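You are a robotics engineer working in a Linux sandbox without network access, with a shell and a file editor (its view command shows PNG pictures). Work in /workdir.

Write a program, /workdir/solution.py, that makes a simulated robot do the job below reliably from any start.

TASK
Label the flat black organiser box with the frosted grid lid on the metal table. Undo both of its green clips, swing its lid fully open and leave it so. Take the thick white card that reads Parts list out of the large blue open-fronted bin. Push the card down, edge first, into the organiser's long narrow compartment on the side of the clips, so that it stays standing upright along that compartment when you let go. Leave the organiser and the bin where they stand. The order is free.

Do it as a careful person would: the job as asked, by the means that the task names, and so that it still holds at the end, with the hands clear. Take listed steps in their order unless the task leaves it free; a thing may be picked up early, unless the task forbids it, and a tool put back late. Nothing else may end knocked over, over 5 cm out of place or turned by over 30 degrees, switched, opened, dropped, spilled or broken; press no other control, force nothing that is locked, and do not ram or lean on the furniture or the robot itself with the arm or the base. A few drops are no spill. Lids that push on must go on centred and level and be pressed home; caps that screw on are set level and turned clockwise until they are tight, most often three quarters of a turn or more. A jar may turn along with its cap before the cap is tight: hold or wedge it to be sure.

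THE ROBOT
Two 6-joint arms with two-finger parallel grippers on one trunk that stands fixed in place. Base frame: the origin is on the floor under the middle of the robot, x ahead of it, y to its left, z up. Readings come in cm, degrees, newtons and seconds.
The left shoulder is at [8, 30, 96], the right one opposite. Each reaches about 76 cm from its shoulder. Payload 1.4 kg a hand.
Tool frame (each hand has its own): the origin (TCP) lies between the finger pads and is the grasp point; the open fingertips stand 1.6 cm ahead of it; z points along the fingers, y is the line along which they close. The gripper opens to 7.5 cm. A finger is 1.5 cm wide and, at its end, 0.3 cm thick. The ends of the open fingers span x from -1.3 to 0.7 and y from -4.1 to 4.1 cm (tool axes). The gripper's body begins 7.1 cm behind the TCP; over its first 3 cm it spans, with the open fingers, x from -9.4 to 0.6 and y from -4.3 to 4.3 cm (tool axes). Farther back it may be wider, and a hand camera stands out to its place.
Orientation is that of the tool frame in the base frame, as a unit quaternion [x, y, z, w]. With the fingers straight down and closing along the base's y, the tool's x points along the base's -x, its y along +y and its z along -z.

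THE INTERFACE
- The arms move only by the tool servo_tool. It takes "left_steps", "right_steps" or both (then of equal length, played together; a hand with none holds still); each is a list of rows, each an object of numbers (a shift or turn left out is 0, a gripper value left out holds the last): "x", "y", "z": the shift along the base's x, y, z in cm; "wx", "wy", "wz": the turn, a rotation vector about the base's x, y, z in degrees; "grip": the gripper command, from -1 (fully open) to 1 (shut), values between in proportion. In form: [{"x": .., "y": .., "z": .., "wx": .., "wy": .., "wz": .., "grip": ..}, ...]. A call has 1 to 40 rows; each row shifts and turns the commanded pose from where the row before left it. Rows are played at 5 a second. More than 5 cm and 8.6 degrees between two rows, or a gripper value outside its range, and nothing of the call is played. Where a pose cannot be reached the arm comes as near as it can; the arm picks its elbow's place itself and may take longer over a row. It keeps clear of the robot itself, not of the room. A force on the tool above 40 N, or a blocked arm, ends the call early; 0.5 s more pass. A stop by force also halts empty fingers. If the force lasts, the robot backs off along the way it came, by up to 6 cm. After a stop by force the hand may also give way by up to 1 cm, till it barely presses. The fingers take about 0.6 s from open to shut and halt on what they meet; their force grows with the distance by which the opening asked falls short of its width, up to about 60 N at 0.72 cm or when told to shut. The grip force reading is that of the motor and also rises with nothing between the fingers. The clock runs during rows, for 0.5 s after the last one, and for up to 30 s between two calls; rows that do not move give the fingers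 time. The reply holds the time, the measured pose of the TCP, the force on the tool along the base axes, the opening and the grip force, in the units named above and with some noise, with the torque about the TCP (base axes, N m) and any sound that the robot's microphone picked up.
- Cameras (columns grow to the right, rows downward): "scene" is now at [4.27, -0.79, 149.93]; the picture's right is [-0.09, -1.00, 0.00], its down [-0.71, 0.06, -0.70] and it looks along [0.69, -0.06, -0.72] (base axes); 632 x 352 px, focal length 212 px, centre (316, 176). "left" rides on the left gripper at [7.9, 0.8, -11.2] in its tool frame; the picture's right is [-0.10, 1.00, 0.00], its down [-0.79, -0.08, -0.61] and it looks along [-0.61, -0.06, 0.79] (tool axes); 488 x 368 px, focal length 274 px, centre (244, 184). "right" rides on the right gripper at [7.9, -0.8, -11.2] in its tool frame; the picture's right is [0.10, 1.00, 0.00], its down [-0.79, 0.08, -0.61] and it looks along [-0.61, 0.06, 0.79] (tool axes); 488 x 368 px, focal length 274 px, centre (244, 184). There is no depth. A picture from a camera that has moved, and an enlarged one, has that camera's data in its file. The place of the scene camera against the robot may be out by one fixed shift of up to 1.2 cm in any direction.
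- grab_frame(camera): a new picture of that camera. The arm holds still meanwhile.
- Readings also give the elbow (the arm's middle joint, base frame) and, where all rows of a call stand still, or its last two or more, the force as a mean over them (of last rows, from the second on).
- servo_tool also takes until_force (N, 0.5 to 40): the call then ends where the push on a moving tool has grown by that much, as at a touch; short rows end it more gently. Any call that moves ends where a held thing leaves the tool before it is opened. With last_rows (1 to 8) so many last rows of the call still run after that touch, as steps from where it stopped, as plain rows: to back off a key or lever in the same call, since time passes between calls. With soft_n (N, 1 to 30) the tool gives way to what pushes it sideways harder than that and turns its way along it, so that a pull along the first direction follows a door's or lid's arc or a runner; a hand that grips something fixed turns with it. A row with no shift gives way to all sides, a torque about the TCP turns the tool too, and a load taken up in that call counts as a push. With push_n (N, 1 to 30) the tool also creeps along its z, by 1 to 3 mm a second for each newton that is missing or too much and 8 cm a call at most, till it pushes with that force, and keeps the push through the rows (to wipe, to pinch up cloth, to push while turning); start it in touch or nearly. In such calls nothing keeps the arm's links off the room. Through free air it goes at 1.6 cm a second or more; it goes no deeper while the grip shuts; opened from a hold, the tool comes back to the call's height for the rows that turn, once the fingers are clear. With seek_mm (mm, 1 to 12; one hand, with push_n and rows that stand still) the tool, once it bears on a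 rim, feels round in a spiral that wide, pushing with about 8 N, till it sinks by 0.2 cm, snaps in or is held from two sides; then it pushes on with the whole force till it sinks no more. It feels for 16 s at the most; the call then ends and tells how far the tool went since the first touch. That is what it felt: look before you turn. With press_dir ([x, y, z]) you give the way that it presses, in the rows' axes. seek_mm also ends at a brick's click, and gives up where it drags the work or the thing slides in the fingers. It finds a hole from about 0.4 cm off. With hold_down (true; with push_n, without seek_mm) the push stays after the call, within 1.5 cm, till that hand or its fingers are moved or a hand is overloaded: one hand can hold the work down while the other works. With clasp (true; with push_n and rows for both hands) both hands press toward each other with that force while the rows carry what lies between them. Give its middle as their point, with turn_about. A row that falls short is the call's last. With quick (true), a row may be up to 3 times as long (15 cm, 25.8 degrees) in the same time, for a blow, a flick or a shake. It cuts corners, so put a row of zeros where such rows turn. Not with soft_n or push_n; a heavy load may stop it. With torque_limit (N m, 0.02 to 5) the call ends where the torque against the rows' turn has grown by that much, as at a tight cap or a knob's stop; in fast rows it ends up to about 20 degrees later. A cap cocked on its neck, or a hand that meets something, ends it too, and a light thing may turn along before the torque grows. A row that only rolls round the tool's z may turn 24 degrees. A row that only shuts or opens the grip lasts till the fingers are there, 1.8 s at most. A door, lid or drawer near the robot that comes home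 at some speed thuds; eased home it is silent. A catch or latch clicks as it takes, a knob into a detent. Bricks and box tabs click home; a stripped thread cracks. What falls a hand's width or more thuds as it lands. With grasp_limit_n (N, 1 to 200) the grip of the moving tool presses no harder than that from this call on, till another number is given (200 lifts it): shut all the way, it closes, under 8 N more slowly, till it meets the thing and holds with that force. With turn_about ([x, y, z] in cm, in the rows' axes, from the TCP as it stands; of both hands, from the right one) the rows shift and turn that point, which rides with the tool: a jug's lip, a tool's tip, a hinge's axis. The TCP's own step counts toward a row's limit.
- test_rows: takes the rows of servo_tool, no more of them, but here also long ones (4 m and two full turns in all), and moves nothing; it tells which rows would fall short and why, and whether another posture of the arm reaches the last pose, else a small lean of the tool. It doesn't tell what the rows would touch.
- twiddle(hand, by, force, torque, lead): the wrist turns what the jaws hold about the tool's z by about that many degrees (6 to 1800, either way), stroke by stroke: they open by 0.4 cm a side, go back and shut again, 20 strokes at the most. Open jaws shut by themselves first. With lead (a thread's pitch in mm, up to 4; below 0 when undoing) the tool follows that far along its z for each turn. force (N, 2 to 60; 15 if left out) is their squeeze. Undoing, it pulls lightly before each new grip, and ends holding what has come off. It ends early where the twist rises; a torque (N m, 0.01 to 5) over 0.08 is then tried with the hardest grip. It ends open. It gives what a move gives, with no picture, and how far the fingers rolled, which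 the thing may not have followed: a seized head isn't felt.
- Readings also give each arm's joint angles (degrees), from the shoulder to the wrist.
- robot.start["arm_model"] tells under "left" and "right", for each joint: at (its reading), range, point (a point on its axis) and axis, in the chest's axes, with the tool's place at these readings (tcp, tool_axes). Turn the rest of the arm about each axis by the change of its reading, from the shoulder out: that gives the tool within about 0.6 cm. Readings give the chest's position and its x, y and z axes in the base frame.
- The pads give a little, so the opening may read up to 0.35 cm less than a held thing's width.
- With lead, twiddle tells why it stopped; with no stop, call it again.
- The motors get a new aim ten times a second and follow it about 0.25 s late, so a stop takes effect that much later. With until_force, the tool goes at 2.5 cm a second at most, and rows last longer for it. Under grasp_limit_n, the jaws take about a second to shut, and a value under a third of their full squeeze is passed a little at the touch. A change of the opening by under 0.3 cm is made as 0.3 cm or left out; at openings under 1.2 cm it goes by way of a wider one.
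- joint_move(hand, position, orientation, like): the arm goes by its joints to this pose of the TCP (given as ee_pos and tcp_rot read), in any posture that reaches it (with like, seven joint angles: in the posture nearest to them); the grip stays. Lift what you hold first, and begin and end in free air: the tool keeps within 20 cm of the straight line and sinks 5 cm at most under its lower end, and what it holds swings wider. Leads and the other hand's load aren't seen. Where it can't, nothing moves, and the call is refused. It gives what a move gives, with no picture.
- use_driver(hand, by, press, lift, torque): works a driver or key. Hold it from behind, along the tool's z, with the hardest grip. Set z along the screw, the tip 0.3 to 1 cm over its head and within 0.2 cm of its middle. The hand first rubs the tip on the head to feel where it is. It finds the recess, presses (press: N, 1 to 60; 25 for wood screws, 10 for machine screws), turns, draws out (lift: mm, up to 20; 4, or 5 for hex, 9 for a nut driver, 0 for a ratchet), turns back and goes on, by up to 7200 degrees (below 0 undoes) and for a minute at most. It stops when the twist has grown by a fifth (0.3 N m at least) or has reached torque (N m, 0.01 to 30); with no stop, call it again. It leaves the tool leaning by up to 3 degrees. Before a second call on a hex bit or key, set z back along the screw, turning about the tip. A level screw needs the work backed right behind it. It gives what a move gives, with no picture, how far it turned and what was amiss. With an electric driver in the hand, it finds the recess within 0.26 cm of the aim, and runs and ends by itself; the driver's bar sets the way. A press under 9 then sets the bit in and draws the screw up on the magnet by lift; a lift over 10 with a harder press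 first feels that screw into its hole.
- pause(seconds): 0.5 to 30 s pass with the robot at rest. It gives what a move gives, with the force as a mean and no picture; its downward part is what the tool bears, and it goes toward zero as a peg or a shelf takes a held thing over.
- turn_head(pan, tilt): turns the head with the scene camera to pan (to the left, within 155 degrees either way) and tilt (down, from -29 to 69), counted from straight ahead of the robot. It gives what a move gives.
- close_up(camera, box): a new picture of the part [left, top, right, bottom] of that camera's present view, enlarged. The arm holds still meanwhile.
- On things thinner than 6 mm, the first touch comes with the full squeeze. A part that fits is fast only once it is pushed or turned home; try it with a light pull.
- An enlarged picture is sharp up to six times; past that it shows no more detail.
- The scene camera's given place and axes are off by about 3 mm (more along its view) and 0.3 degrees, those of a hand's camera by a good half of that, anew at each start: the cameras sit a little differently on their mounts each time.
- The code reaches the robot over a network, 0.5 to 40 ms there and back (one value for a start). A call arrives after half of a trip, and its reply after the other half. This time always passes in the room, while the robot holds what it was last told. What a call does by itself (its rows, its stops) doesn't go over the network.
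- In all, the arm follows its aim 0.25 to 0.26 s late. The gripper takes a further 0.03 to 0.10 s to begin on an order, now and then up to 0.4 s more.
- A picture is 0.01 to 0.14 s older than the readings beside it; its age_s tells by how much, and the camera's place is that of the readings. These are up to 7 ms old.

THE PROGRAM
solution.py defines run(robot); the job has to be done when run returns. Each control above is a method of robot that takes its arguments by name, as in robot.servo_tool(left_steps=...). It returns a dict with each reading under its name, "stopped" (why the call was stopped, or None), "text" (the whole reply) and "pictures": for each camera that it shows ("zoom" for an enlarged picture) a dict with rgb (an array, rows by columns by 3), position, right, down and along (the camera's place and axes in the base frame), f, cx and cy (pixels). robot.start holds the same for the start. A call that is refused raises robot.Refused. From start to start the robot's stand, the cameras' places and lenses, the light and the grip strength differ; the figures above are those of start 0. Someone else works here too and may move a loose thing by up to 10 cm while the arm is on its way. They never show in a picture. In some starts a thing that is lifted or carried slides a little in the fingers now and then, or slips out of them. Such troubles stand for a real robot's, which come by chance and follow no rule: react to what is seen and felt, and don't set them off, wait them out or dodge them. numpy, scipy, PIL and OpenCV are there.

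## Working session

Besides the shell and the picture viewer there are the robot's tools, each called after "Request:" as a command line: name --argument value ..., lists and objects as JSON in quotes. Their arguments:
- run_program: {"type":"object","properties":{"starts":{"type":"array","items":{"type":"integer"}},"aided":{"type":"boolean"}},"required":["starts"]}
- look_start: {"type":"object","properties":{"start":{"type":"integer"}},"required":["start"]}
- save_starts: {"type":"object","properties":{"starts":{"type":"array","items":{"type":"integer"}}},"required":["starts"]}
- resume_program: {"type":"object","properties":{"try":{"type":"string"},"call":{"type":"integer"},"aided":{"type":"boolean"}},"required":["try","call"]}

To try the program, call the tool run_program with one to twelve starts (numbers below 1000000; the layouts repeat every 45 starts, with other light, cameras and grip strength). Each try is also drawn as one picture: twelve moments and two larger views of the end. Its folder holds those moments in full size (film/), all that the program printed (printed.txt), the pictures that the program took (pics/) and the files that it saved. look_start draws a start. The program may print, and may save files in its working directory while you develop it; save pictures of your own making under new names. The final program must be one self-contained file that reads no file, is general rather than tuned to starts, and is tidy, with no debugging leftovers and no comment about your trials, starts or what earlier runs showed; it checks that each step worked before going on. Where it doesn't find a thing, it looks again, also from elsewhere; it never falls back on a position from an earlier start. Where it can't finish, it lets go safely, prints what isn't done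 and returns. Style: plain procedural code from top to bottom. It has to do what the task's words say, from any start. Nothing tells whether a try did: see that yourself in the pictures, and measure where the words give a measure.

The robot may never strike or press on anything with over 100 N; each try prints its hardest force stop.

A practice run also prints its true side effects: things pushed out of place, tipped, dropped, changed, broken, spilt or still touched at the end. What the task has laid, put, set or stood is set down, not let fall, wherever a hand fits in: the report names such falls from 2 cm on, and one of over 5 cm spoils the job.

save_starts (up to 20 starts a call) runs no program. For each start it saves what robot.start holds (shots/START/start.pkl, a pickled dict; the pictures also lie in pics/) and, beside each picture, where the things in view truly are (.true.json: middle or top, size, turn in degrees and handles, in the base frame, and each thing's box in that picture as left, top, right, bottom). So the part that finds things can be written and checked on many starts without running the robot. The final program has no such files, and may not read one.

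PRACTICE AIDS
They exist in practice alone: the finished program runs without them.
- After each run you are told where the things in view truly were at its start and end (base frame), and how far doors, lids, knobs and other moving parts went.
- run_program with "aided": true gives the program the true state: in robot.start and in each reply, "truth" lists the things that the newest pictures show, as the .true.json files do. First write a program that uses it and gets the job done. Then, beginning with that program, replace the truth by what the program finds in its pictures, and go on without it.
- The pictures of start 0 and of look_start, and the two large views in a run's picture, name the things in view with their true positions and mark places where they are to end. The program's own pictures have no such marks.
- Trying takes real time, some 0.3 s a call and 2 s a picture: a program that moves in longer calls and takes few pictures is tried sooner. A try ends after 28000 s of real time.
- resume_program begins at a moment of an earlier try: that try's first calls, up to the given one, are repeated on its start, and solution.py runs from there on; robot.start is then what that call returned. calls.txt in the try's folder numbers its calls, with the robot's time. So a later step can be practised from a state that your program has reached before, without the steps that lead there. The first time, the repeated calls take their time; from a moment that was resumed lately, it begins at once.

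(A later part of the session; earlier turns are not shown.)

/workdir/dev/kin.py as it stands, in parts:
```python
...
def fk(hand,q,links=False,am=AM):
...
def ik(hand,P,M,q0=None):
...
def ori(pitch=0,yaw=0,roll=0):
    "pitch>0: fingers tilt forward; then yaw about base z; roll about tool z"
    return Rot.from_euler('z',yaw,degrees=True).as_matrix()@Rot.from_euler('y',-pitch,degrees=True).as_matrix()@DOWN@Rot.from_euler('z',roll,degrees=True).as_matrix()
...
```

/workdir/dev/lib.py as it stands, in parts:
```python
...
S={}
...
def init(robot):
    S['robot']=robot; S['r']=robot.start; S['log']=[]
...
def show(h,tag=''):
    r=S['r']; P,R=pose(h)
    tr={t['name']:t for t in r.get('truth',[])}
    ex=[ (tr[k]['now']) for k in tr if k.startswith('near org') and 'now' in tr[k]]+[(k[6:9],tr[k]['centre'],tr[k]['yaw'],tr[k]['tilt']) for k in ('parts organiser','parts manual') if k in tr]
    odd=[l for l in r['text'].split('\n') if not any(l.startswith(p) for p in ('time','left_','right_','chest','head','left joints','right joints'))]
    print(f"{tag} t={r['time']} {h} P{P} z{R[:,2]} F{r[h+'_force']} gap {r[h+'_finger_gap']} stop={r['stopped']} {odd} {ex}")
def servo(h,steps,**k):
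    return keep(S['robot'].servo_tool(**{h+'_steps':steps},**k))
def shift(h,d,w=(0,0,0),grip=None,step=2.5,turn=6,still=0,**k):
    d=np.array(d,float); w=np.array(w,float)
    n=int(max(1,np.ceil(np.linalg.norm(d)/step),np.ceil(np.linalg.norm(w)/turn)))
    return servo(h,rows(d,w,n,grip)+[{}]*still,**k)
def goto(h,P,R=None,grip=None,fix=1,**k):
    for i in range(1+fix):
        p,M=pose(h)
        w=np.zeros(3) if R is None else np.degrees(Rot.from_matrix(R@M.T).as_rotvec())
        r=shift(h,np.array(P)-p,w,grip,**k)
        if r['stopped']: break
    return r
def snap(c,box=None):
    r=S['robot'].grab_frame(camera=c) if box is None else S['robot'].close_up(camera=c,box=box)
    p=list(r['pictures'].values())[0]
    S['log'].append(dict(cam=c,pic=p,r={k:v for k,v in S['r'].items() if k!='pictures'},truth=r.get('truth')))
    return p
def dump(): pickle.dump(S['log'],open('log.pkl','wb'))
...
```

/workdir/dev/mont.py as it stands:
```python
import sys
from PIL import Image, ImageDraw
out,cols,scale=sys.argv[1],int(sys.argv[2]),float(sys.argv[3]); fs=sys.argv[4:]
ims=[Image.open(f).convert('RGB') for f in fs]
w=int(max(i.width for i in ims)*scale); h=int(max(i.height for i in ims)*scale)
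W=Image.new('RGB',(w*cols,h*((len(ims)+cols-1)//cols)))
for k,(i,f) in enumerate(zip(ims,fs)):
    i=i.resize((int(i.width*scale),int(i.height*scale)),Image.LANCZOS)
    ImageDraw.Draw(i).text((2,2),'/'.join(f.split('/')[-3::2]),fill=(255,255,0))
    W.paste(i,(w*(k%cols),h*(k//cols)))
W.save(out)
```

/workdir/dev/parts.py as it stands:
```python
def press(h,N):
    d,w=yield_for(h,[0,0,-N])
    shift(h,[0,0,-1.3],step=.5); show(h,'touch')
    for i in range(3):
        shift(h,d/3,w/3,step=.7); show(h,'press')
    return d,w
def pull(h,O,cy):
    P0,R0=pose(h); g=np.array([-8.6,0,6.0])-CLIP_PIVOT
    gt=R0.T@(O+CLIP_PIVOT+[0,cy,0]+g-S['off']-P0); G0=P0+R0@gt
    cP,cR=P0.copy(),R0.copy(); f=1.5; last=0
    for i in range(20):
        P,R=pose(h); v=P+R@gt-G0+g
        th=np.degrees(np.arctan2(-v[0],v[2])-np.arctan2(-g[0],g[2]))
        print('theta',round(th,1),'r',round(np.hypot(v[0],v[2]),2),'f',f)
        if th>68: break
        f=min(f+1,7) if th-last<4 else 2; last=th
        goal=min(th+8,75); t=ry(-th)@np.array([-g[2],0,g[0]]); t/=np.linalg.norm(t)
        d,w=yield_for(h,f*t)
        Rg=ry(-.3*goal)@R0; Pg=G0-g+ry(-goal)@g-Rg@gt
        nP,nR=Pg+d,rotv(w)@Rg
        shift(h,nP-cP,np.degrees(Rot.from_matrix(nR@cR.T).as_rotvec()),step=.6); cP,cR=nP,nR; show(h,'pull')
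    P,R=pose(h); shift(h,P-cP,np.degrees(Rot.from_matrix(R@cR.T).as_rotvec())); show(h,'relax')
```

View /workdir/tmp/a.png

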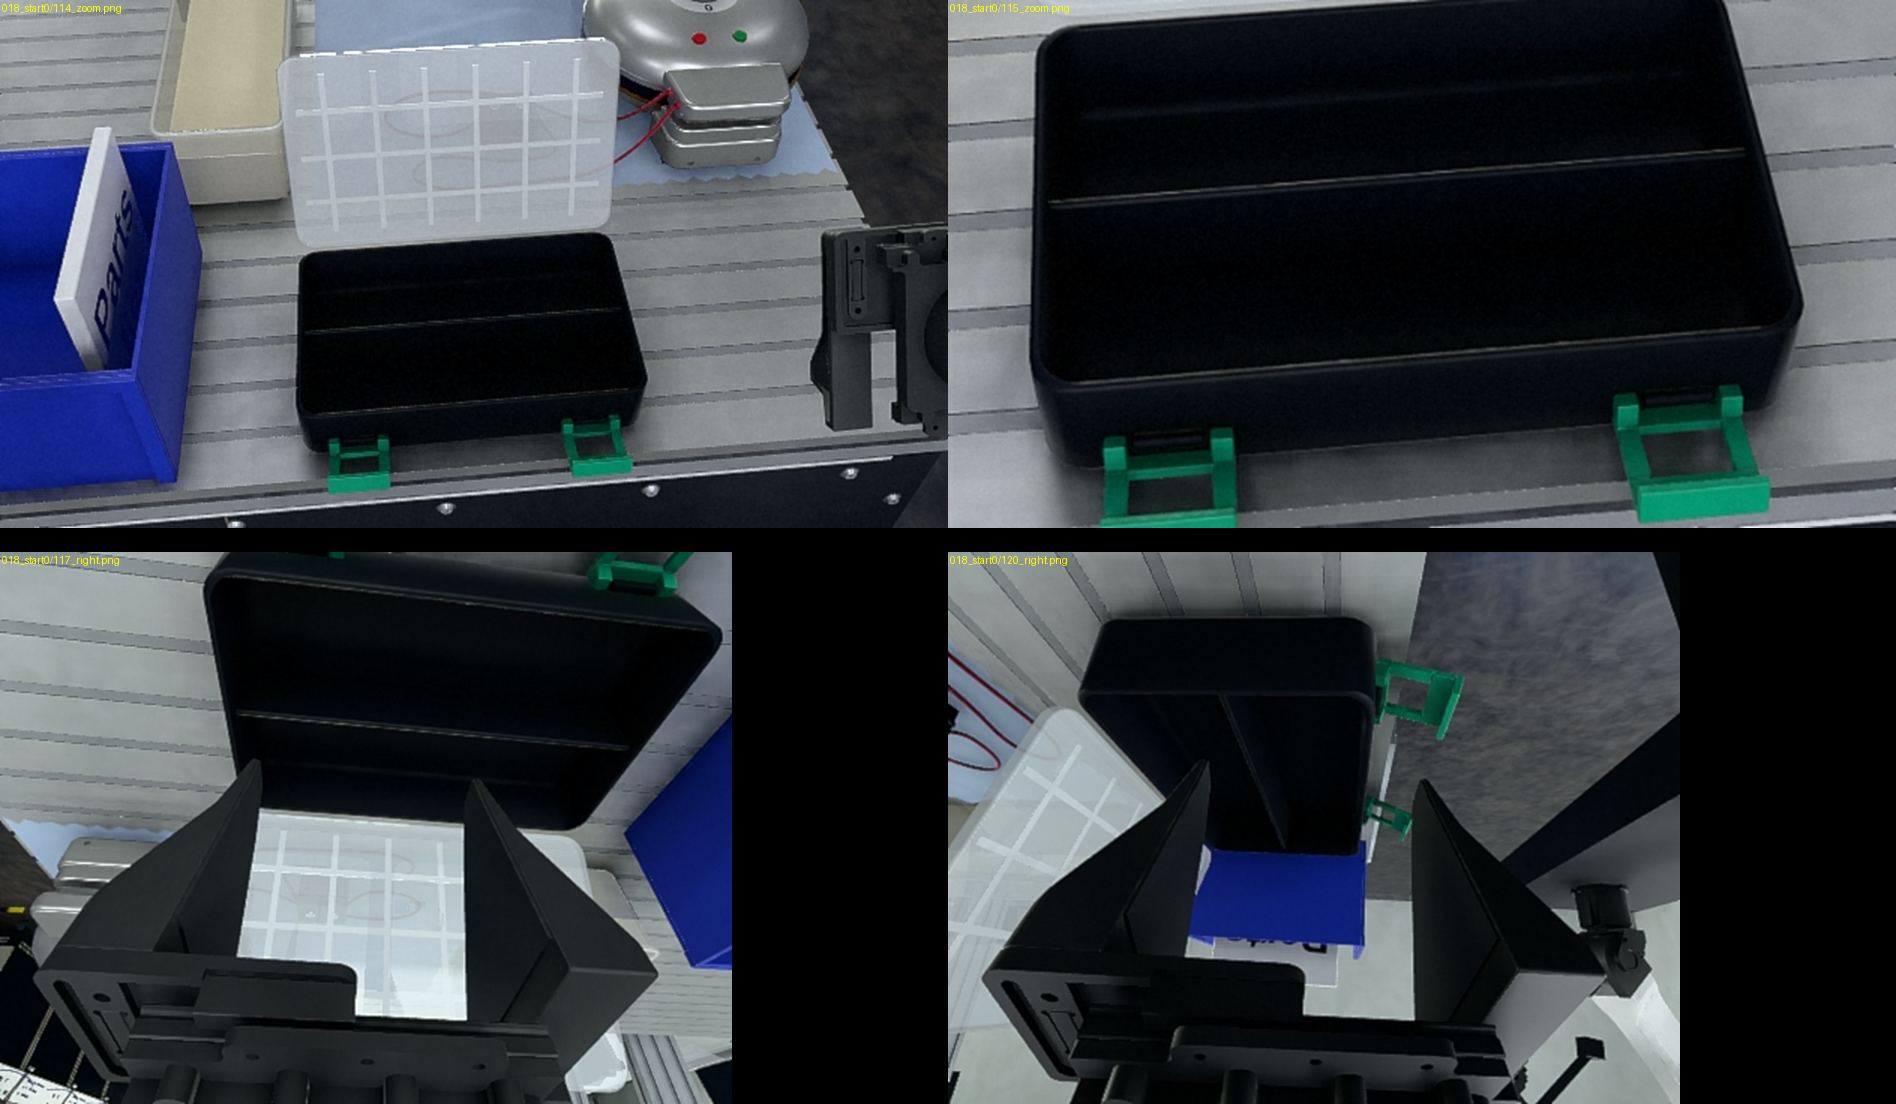

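```bash
cd /workdir/dev; cat > k5.py <<'E'
from kin import *
np.set_printoptions(precision=0,suppress=True,linewidth=150)
def minp(h,P,yaw):
    for pit in range(10,95,5):
        q,e=ik(h,np.array(P,float),ori(pit,yaw))
        if e<.05 and q[4]<85: return pit
    return None
for O in ((49,-5),(54,-15),(54,-10),(59,-10),(49,-10)):
    x,y=O
    print(O,'pick',[(dx,[minp('left',(x+2+dx,y+23.9,z),0) for z in (99.5,106,113.5)]) for dx in (-5,-2,0)])
    print('    place',[(dy,[minp('left',(x-3.7,y+dy,z),-90) for z in (99.5,105.5,113.5)]) for dy in (0,3,6)])
    print('    Rplace',[(dy,[minp('right',(x-3.7,y+dy,z),90) for z in (99.5,105.5,113.5)]) for dy in (0,-3,-6)])
    print('    Rpick',[(dx,[minp('right',(x+2+dx,y+23.9,z),0) for z in (99.5,106,113.5)]) for dx in (-5,)])
E
python3 k5.py
```

```text
(49, -5) pick [(-5, [10, 20, 35]), (-2, [15, 25, 40]), (0, [15, 25, 40])]
    place [(0, [35, 50, 65]), (3, [30, 45, 60]), (6, [30, 45, 60])]
    Rplace [(0, [25, 40, 60]), (-3, [20, 40, 65]), (-6, [20, 45, 70])]
    Rpick [(-5, [70, 75, 85])]
(54, -15) pick [(-5, [25, 35, 50]), (-2, [30, 40, 50]), (0, [35, 45, 55])]
    place [(0, [65, 70, 80]), (3, [60, 70, 80]), (6, [55, 65, 75])]
    Rplace [(0, [40, None, None]), (-3, [50, None, None]), (-6, [None, None, None])]
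    Rpick [(-5, [50, 60, 70])]
(54, -10) pick [(-5, [20, 30, 45]), (-2, [25, 35, 50]), (0, [30, 40, 50])]
    place [(0, [55, 65, 75]), (3, [55, 65, 75]), (6, [50, 60, 75])]
    Rplace [(0, [40, 60, 80]), (-3, [40, 65, None]), (-6, [40, None, None])]
    Rpick [(-5, [65, 70, 80])]
(59, -10) pick [(-5, [30, 40, 50]), (-2, [35, 45, 55]), (0, [40, 50, 60])]
    place [(0, [70, 80, 90]), (3, [65, 75, 85]), (6, [65, 75, 85])]
    Rplace [(0, [60, 75, 85]), (-3, [65, 85, None]), (-6, [None, None, None])]
    Rpick [(-5, [70, 80, 90])]
(49, -10) pick [(-5, [15, 25, 40]), (-2, [15, 25, 40]), (0, [20, 30, 45])]
    place [(0, [45, 55, 70]), (3, [40, 50, 65]), (6, [35, 45, 65])]
    Rplace [(0, [20, 45, 70]), (-3, [20, 45, 80]), (-6, [15, 60, None])]
    Rpick [(-5, [55, 65, 75])]
```

```bash
cd /workdir; tail -8 runs/018_start0/calls.txt; cat > dev/e7.py <<'E'
def man():
    tr={t['name']:t for t in S['r'].get('truth',[])}
    print('   ',tr.get('parts manual'))
def run(robot):
    init(robot); O=np.array([49,-5,85.]); h='left'
    C=np.array([51,18.9,101.9]); near=C+[-7.5,0,0]
    goto(h,near+[-6,0,6],ori(35),grip=-1,fix=0); snap(h)
    R=ori(68); T=near+[3,0,-2.3]
    goto(h,T-7*R[:,2]+[0,0,1],R); show(h); snap(h); snap('scene',[170,130,330,245])
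    goto(h,T,R,step=1.5); show(h); snap(h)
    servo(h,[{'grip':1}],grasp_limit_n=200); show(h,'grip'); man()
    shift(h,[0,0,5]); show(h); man()
    shift(h,[0,0,9.5]); show(h); man(); snap('scene',[170,100,330,245])
    goto(h,O+[-3.7,6,29],ori(75,-90),fix=0); show(h); man()
    goto(h,O+[-3.7,3,21.5],ori(68,-90),fix=1); show(h); man()
    snap('scene',[245,135,390,245]); snap('right'); snap(h)
    goto(h,O+[-3.7,3,15.6],ori(68,-90),fix=1); show(h); man()
    snap('scene',[225,135,370,245]); 
    goto('right',[30,0,97],ori(50,30),fix=0); snap('right')
    dump()
E
cat dev/lib.py dev/vis.py dev/parts.py dev/e7.py > solution.py
```

```text
90 96.3 s servo_tool
91 100.1 s servo_tool
92 100.2 s close_up
93 100.2 s close_up
94 102.7 s servo_tool
95 102.7 s grab_frame
96 106.0 s servo_tool
97 106.0 s grab_frame
```

Request:
resume_program --try "018_start0" --call 91 --aided true

```text
start 0: the program ran to its end; ended at 120 s after 24 calls; force stops 0; side effects: manual is still touched; picture: runs/019_start0/film.png
truly, at the start (base frame, cm): near organiser front clip middle [40.7, -13.0, 89.3], turned to 0.0 degrees (shut 0.0, open 75.0); near organiser rear clip middle [40.7, 3.0, 89.3], turned to 0.0 degrees (shut 0.0, open 75.0); near organiser lid middle [48.6, -5.0, 90.4], turned to -0.0 degrees (shut 0.0, open 105.0); parts manual middle [51.0, 18.9, 93.6], turned -90.0 degrees; stacking bin middle [51.0, 27.0, 91.2], turned -90.0 degrees; parts organiser middle [49.0, -5.0, 87.5], turned 0.0 degrees; front pull cord middle [68.7, -12.5, 86.1]; lid pull block middle [73.5, -11.2, 86.8], turned -90.0 degrees; waffle iron lid middle [79.5, -29.6, 92.5], turned to -0.0 degrees (shut 0.0, open 100.0); waffle iron middle [79.9, -29.6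, 87.7], turned -90.0 degrees; rear pull cord middle [75.5, -11.0, 86.2]; browning dial middle [80.5, -29.6, 95.4], turned to 0.0 degrees (shut 0.0, open 240.0); paper towel middle [82.8, -29.0, 85.0], its own corners [[65.8, -18.0, 85.0], [65.8, -40.0, 85.0], [99.8, -40.0, 85.0], [99.8, -18.0, 85.0]], 100% lying open; round flask middle [71.8, 44.5, 91.8], turned -90.0 degrees; control cabinet door middle [38.0, 42.1, 47.0], turned to 0.0 degrees (shut 0.0, open 115.0)
truly, at the end (base frame, cm): near organiser front clip middle [39.3, -13.1, 87.1], turned to 73.7 degrees (shut 0.0, open 75.0); near organiser rear clip middle [39.3, 2.9, 87.4], turned to 66.2 degrees (shut 0.0, open 75.0); near organiser lid middle [58.7, -5.0, 97.8], turned to 105.0 degrees (shut 0.0, open 105.0); parts manual middle [44.8, -7.1, 94.0], turned -179.0 degrees; near organiser compartment top [45.4, -5.1, 85.4], turned 0.0 degrees; parts organiser middle [49.1, -5.0, 87.5], turned 0.0 degrees; front pull cord middle [68.7, -12.5, 86.1]; stacking bin middle [51.0, 27.0, 91.2], turned -90.0 degrees; rear pull cord middle [75.5, -11.0, 86.2]; batter tub middle [80.8, 13.7, 89.5], turned -90.0 degrees; paper towel middle [85.4, -6.9, 85.1], its own corners [[66.0, 6.6, 85.2], [66.0, -20.4, 85.1], [104.9, -20.3, 85.0], [104.6, 6.6, 85.4]], 100% lying open
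truly, parts that move: near organiser front clip turns from 0 (shut) to 75 (open) degrees: 0 at the start, 0 to 73.7 on the way, 73.7 at the end; near organiser rear clip turns from 0 (shut) to 75 (open) degrees: 0 at the start, 0 to 66.2 on the way, 66.2 at the end; near organiser lid turns from 0 (shut) to 105 (open) degrees: -0 at the start, -0 to 105 on the way, 105 at the end; waffle iron lid turns from 0 (shut) to 100 (open) degrees: -0 at the start, -0 to -0 on the way, -0 at the end; browning dial turns from 0 (shut) to 240 (open) degrees: 0 at the start, 0 to 0 on the way, 0 at the end; control cabinet door turns from 0 (shut) to 115 (open) degrees: 0 at the start, 0 to 0 on the way, 0 at the end
 t=104.1 left P[ 39.97  18.83 103.03] z[ 0.93  0.   -0.38] F[2.8, -0.7, 1.4] gap 7.49 stop=None [] [73.7, 66.2, 105.0, ('org', [49.1, -5.0, 87.5], 0.0, 0), ('man', [51.0, 18.9, 93.6], -90.0, 0)]
 t=106.4 left P[46.67 18.95 99.59] z[ 0.93  0.   -0.37] F[-1.2, -0.5, 0.0] gap 7.49 stop=None [] [73.7, 66.2, 105.0, ('org', [49.1, -5.0, 87.5], 0.0, 0), ('man', [51.0, 18.9, 93.6], -90.0, 0)]
grip t=107.5 left P[46.7  18.97 99.57] z[ 0.93  0.   -0.37] F[-2.5, 1.0, -0.8] gap 1.15 stop=None [] [73.7, 66.2, 105.0, ('org', [49.1, -5.0, 87.5], 0.0, 0), ('man', [51.0, 18.7, 93.7], -89.0, 1)]
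    {'name': 'parts manual', 'centre': [51.0, 18.7, 93.7], 'size': [1.2, 15.0, 16.5], 'yaw': -89.0, 'tilt': 1, 'foot_top_z': [85.4, 101.9]}
 t=108.4 left P[ 46.55  18.98 102.86] z[ 0.91 -0.   -0.41] F[-1.3, 0.5, -5.3] gap 1.15 stop=None [] [73.7, 66.2, 105.0, ('org', [49.1, -5.0, 87.5], 0.0, 0), ('man', [50.5, 18.7, 96.7], -90.0, 3)]
    {'name': 'parts manual', 'centre': [50.5, 18.7, 96.7], 'size': [1.2, 15.0, 16.5], 'yaw': -90.0, 'tilt': 3, 'foot_top_z': [88.1, 105.2]}
 t=109.7 left P[ 46.69  18.81 112.9 ] z[ 0.92 -0.01 -0.4 ] F[-3.8, 3.7, -6.3] gap 1.15 stop=None [] [73.7, 66.2, 105.0, ('org', [49.1, -5.0, 87.5], 0.0, 0), ('man', [50.8, 18.6, 106.8], -90.0, 2)]
    {'name': 'parts manual', 'centre': [50.8, 18.6, 106.8], 'size': [1.2, 15.0, 16.5], 'yaw': -90.0, 'tilt': 2, 'foot_top_z': [98.3, 115.3]}
 t=113.3 left P[ 45.83   1.35 114.52] z[ 0.02 -0.97 -0.23] F[-8.1, 2.0, -6.4] gap 1.15 stop=None [] [73.7, 66.2, 105.0, ('org', [49.1, -5.0, 87.5], 0.0, 0), ('man', [45.4, -4.6, 108.6], -177.0, 6)]
    {'name': 'parts manual', 'centre': [45.4, -4.6, 108.6], 'size': [1.2, 15.0, 16.5], 'yaw': -177.0, 'tilt': 6, 'foot_top_z': [99.6, 117.5]}
 t=115.3 left P[ 45.35  -2.18 105.97] z[-0.01 -0.93 -0.38] F[7.4, -1.3, 1.1] gap 1.15 stop=None [] [73.7, 66.2, 105.0, ('org', [49.1, -5.0, 87.5], 0.0, 0), ('man', [45.0, -7.2, 99.1], -179.0, 3)]
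    {'name': 'parts manual', 'centre': [45.0, -7.2, 99.1], 'size': [1.2, 15.0, 16.5], 'yaw': -179.0, 'tilt': 3, 'foot_top_z': [90.5, 107.7]}
 t=117.2 left P[ 45.15  -1.94 100.72] z[-0.   -0.93 -0.37] F[2.0, -0.1, -0.2] gap 1.15 stop=None [] [73.7, 66.2, 105.0, ('org', [49.1, -5.0, 87.5], 0.0, 0), ('man', [44.8, -7.1, 94.0], -179.0, 3)]
    {'name': 'parts manual', 'centre': [44.8, -7.1, 94.0], 'size': [1.2, 15.0, 16.5], 'yaw': -179.0, 'tilt': 3, 'foot_top_z': [85.4, 102.5]}
```

```bash
cd /workdir; python3 dev/mont.py tmp/a.png 3 1.1 $(ls runs/019_start0/pics/*.png | grep -v 000_ | tail -10)
```

```text
(no output)
```

View /workdir/tmp/a.png

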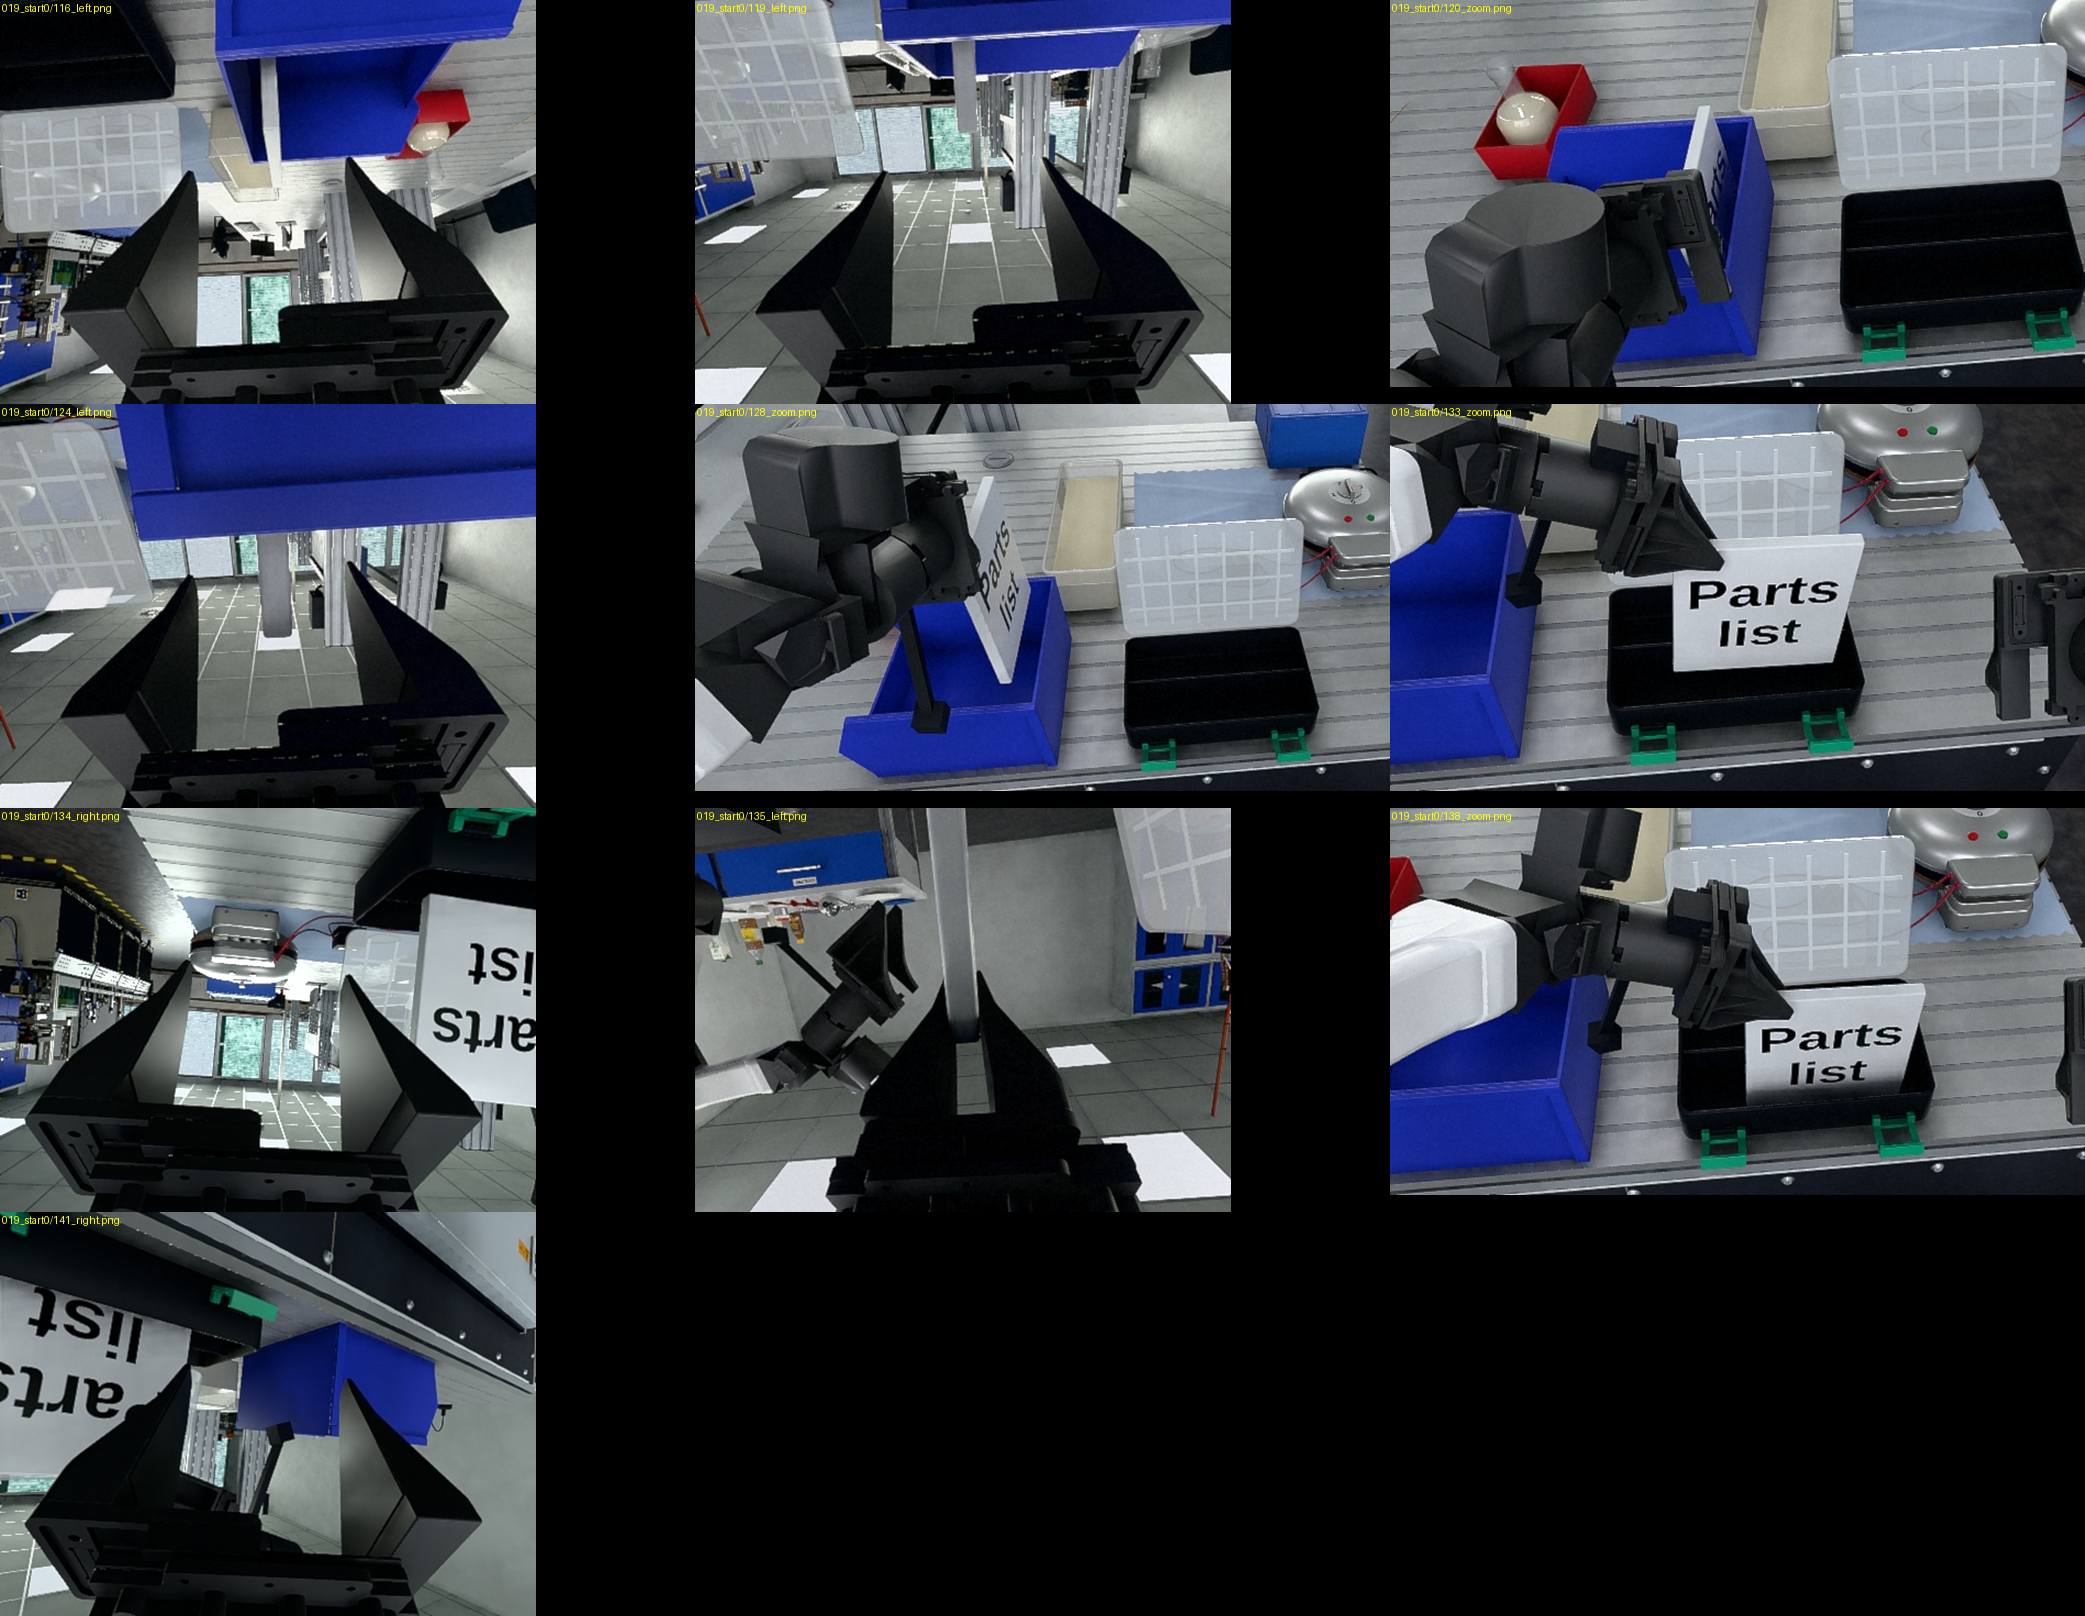

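```bash
cd /workdir/dev; cat > k6.py <<'E'
from kin import *
np.set_printoptions(precision=0,suppress=True,linewidth=170)
for pit in (72,80,88):
  print('pitch',pit)
  for O in ((49,-5),(54,-15),(59,-10),(49,-10),(62,-18)):
    x,y=O; out=[]
    for P,yaw in (((x-10,y+23.9,102),0),((x-2.5,y+23.9,99.6),0),((x-2.5,y+23.9,115),0),((x-3.7,y+3,115),-90),((x-3.7,y+3,106.5),-90),((x-3.7,y+3,99.6),-90)):
        q,e=ik('left',np.array(P,float),ori(pit,yaw)); out.append(f"{q[4]:4.0f}/{q[5]:3.0f}/{e:.1f}")
    pts=fk('left',q,True)[2]
    print(O,*out,q,'elbow',pts[3]-[x,y,85],'j4',pts[4]-[x,y,85],'j5',pts[5]-[x,y,85])
E
python3 k6.py
```

```text
pitch 72
(49, -5)   -6/119/0.0  -20/112/0.0   17/112/0.0   46/ 30/0.0   25/ 30/0.0   10/ 30/0.0 [ 24.  24.   0.  94.  10.  30. -35.] elbow [-31.  30.  35.] j4 [-9. 20. 29.] j5 [-1. 16. 27.]
(54, -15)   -9/129/0.0  -16/122/0.0   19/122/0.0   47/ 37/1.6   31/ 36/0.0   14/ 36/0.0 [ 32.  45.   0.  63.  14.  36. -26.] elbow [-30.  34.  30.] j4 [-9. 21. 28.] j5 [-2. 16. 27.]
(59, -10)  -13/118/0.0  -17/113/0.0   17/113/0.0   46/ 31/2.9   50/ 30/0.4   28/ 30/0.0 [ 25.  53.   0.  46.  28.  30. -34.] elbow [-32.  30.  27.] j4 [-9. 20. 28.] j5 [-1. 16. 27.]
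(49, -10)   -6/129/0.0  -18/120/0.0   18/120/0.0   43/ 34/0.0   20/ 34/0.0    5/ 34/0.0 [ 30.  29.   0.  89.   5.  34. -28.] elbow [-30.  33.  34.] j4 [-9. 21. 28.] j5 [-2. 16. 27.]
(62, -18)   -9/125/0.0  -10/120/0.0   26/120/0.0   27/ 39/6.1   29/ 38/3.6   28/ 37/2.1 [ 30.  73.   0.  14.  28.  37. -23.] elbow [-32.  34.  19.] j4 [-12.  22.  26.] j5 [-4. 18. 26.]
pitch 80
(49, -5)  -22/122/0.0  -37/114/0.0    2/114/0.0   21/ 25/0.0    2/ 25/0.0  -13/ 25/0.0 [ 23.  24.   0. 104. -13.  25. -23.] elbow [-31.  30.  35.] j4 [-10.  21.  25.] j5 [-2. 18. 25.]
(54, -15)  -27/132/0.0  -34/125/0.0    2/125/0.0   33/ 32/0.0    6/ 32/0.0   -9/ 32/0.0 [ 31.  43.   0.  74.  -9.  32. -16.] elbow [-31.  35.  30.] j4 [-10.  22.  24.] j5 [-3. 18. 26.]
(59, -10)  -30/120/0.0  -34/114/0.0    1/114/0.0   37/ 26/1.1   18/ 25/0.0    2/ 25/0.0 [ 23.  49.   0.  62.   2.  25. -22.] elbow [-33.  31.  28.] j4 [-10.  21.  25.] j5 [-2. 18. 25.]
(49, -10)  -24/132/0.0  -36/122/0.0    2/122/0.0   17/ 30/0.0   -2/ 30/0.0  -16/ 30/0.0 [ 29.  28.   0.  98. -16.  30. -18.] elbow [-30.  33.  34.] j4 [-10.  22.  24.] j5 [-3. 18. 26.]
(62, -18)  -26/128/0.0  -27/122/0.0    6/122/0.0   18/ 35/4.5   19/ 33/2.1   18/ 32/0.7 [ 29.  76.   0.  14.  18.  32. -15.] elbow [-32.  34.  17.] j4 [-11.  22.  24.] j5 [-3. 18. 25.]
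pitch 88
(49, -5)  -41/124/0.0  -56/115/0.0  -13/115/0.0  -10/ 22/0.0  -28/ 22/0.0  -43/ 22/0.0 [ 22.  27.   0. 111. -43.  22.  -5.] elbow [-30.  30.  34.] j4 [-11.  22.  20.] j5 [-3. 19. 24.]
(54, -15)  -48/134/0.0  -52/126/0.0  -16/126/0.0   -0/ 30/0.0  -20/ 30/0.0  -33/ 30/0.0 [ 30.  44.   0.  82. -33.  30.  -3.] elbow [-30.  35.  30.] j4 [-10.  23.  20.] j5 [-3. 19. 24.]
(59, -10)  -48/121/0.0  -51/115/0.0  -16/115/0.0    8/ 23/0.0  -14/ 23/0.0  -27/ 23/0.0 [ 23.  49.   0.  73. -27.  23.  -5.] elbow [-33.  32.  28.] j4 [-11.  22.  20.] j5 [-3. 19. 24.]
(49, -10)  -45/134/0.0  -55/124/0.0  -15/124/0.0   -9/ 28/0.0  -28/ 28/0.0  -42/ 28/0.0 [ 28.  31.   0. 105. -42.  28.  -4.] elbow [-29.  33.  34.] j4 [-10.  23.  20.] j5 [-3. 19. 24.]
(62, -18)  -45/129/0.0  -44/123/0.0  -12/123/0.0    7/ 33/3.0    6/ 30/0.8   -8/ 29/0.0 [29. 71.  0. 31. -8. 29. -4.] elbow [-32.  35.  20.] j4 [-10.  23.  20.] j5 [-3. 19. 24.]
```

```bash
cd /workdir/dev; cat > k7.py <<'E'
from kin import *
np.set_printoptions(precision=0,suppress=True,linewidth=170)
def minp(h,P,yaw):
    for pit in range(0,95,5):
        q,e=ik(h,np.array(P,float),ori(pit,yaw))
        if e<.05 and q[4]<84: return pit
    return None
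for O in ((49,-5),(54,-15),(54,-10),(59,-10),(49,-10),(62,-18),(66,-5),(49,-24),(49,3)):
    O=np.array([*O,85.])
    print(O[:2],'Lhold',[[minp('left',O+[x,y,z],yw) for z in (7.5,12)] for x,y,yw in ((-3,3.5,-35),(-4.5,3.5,-45),(-4.5,5,-45))],'Rhold',[[minp('right',O+[x,y,z],yw) for z in (7.5,12)] for x,y,yw in ((-3,-3.5,35),(-4.5,-3.5,35))],
      'Rwork',[minp('right',O+p,0) for p in ([-12.5,-8,9],[-9.2,-8,7.2])],'Lwork',[minp('left',O+p,0) for p in ([-12.5,8,9],[-9.2,8,7.2])])
E
python3 k7.py
```

```text
[49. -5.] Lhold [[15, 20], [15, 20], [15, 20]] Rhold [[5, 15], [5, 10]] Rwork [0, 0] Lwork [0, 0]
[ 54. -15.] Lhold [[40, 45], [35, 40], [35, 40]] Rhold [[10, 15], [5, 10]] Rwork [0, 0] Lwork [25, 25]
[ 54. -10.] Lhold [[30, 35], [30, 35], [30, 30]] Rhold [[10, 15], [10, 15]] Rwork [0, 0] Lwork [15, 15]
[ 59. -10.] Lhold [[40, 45], [40, 45], [35, 40]] Rhold [[20, 25], [20, 25]] Rwork [5, 5] Lwork [20, 25]
[ 49. -10.] Lhold [[25, 30], [20, 25], [20, 25]] Rhold [[5, 10], [0, 10]] Rwork [0, 0] Lwork [5, 10]
[ 62. -18.] Lhold [[60, 60], [55, 60], [55, 55]] Rhold [[25, 30], [20, 25]] Rwork [5, 10] Lwork [45, 50]
[66. -5.] Lhold [[50, 50], [45, 50], [45, 50]] Rhold [[40, 45], [35, 40]] Rwork [20, 25] Lwork [30, 35]
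[ 49. -24.] Lhold [[50, 50], [45, 50], [40, 45]] Rhold [[0, 5], [0, 5]] Rwork [0, 0] Lwork [40, 40]
[49.  3.] Lhold [[10, 15], [5, 10], [5, 10]] Rhold [[15, 20], [10, 15]] Rwork [0, 0] Lwork [0, 0]
```

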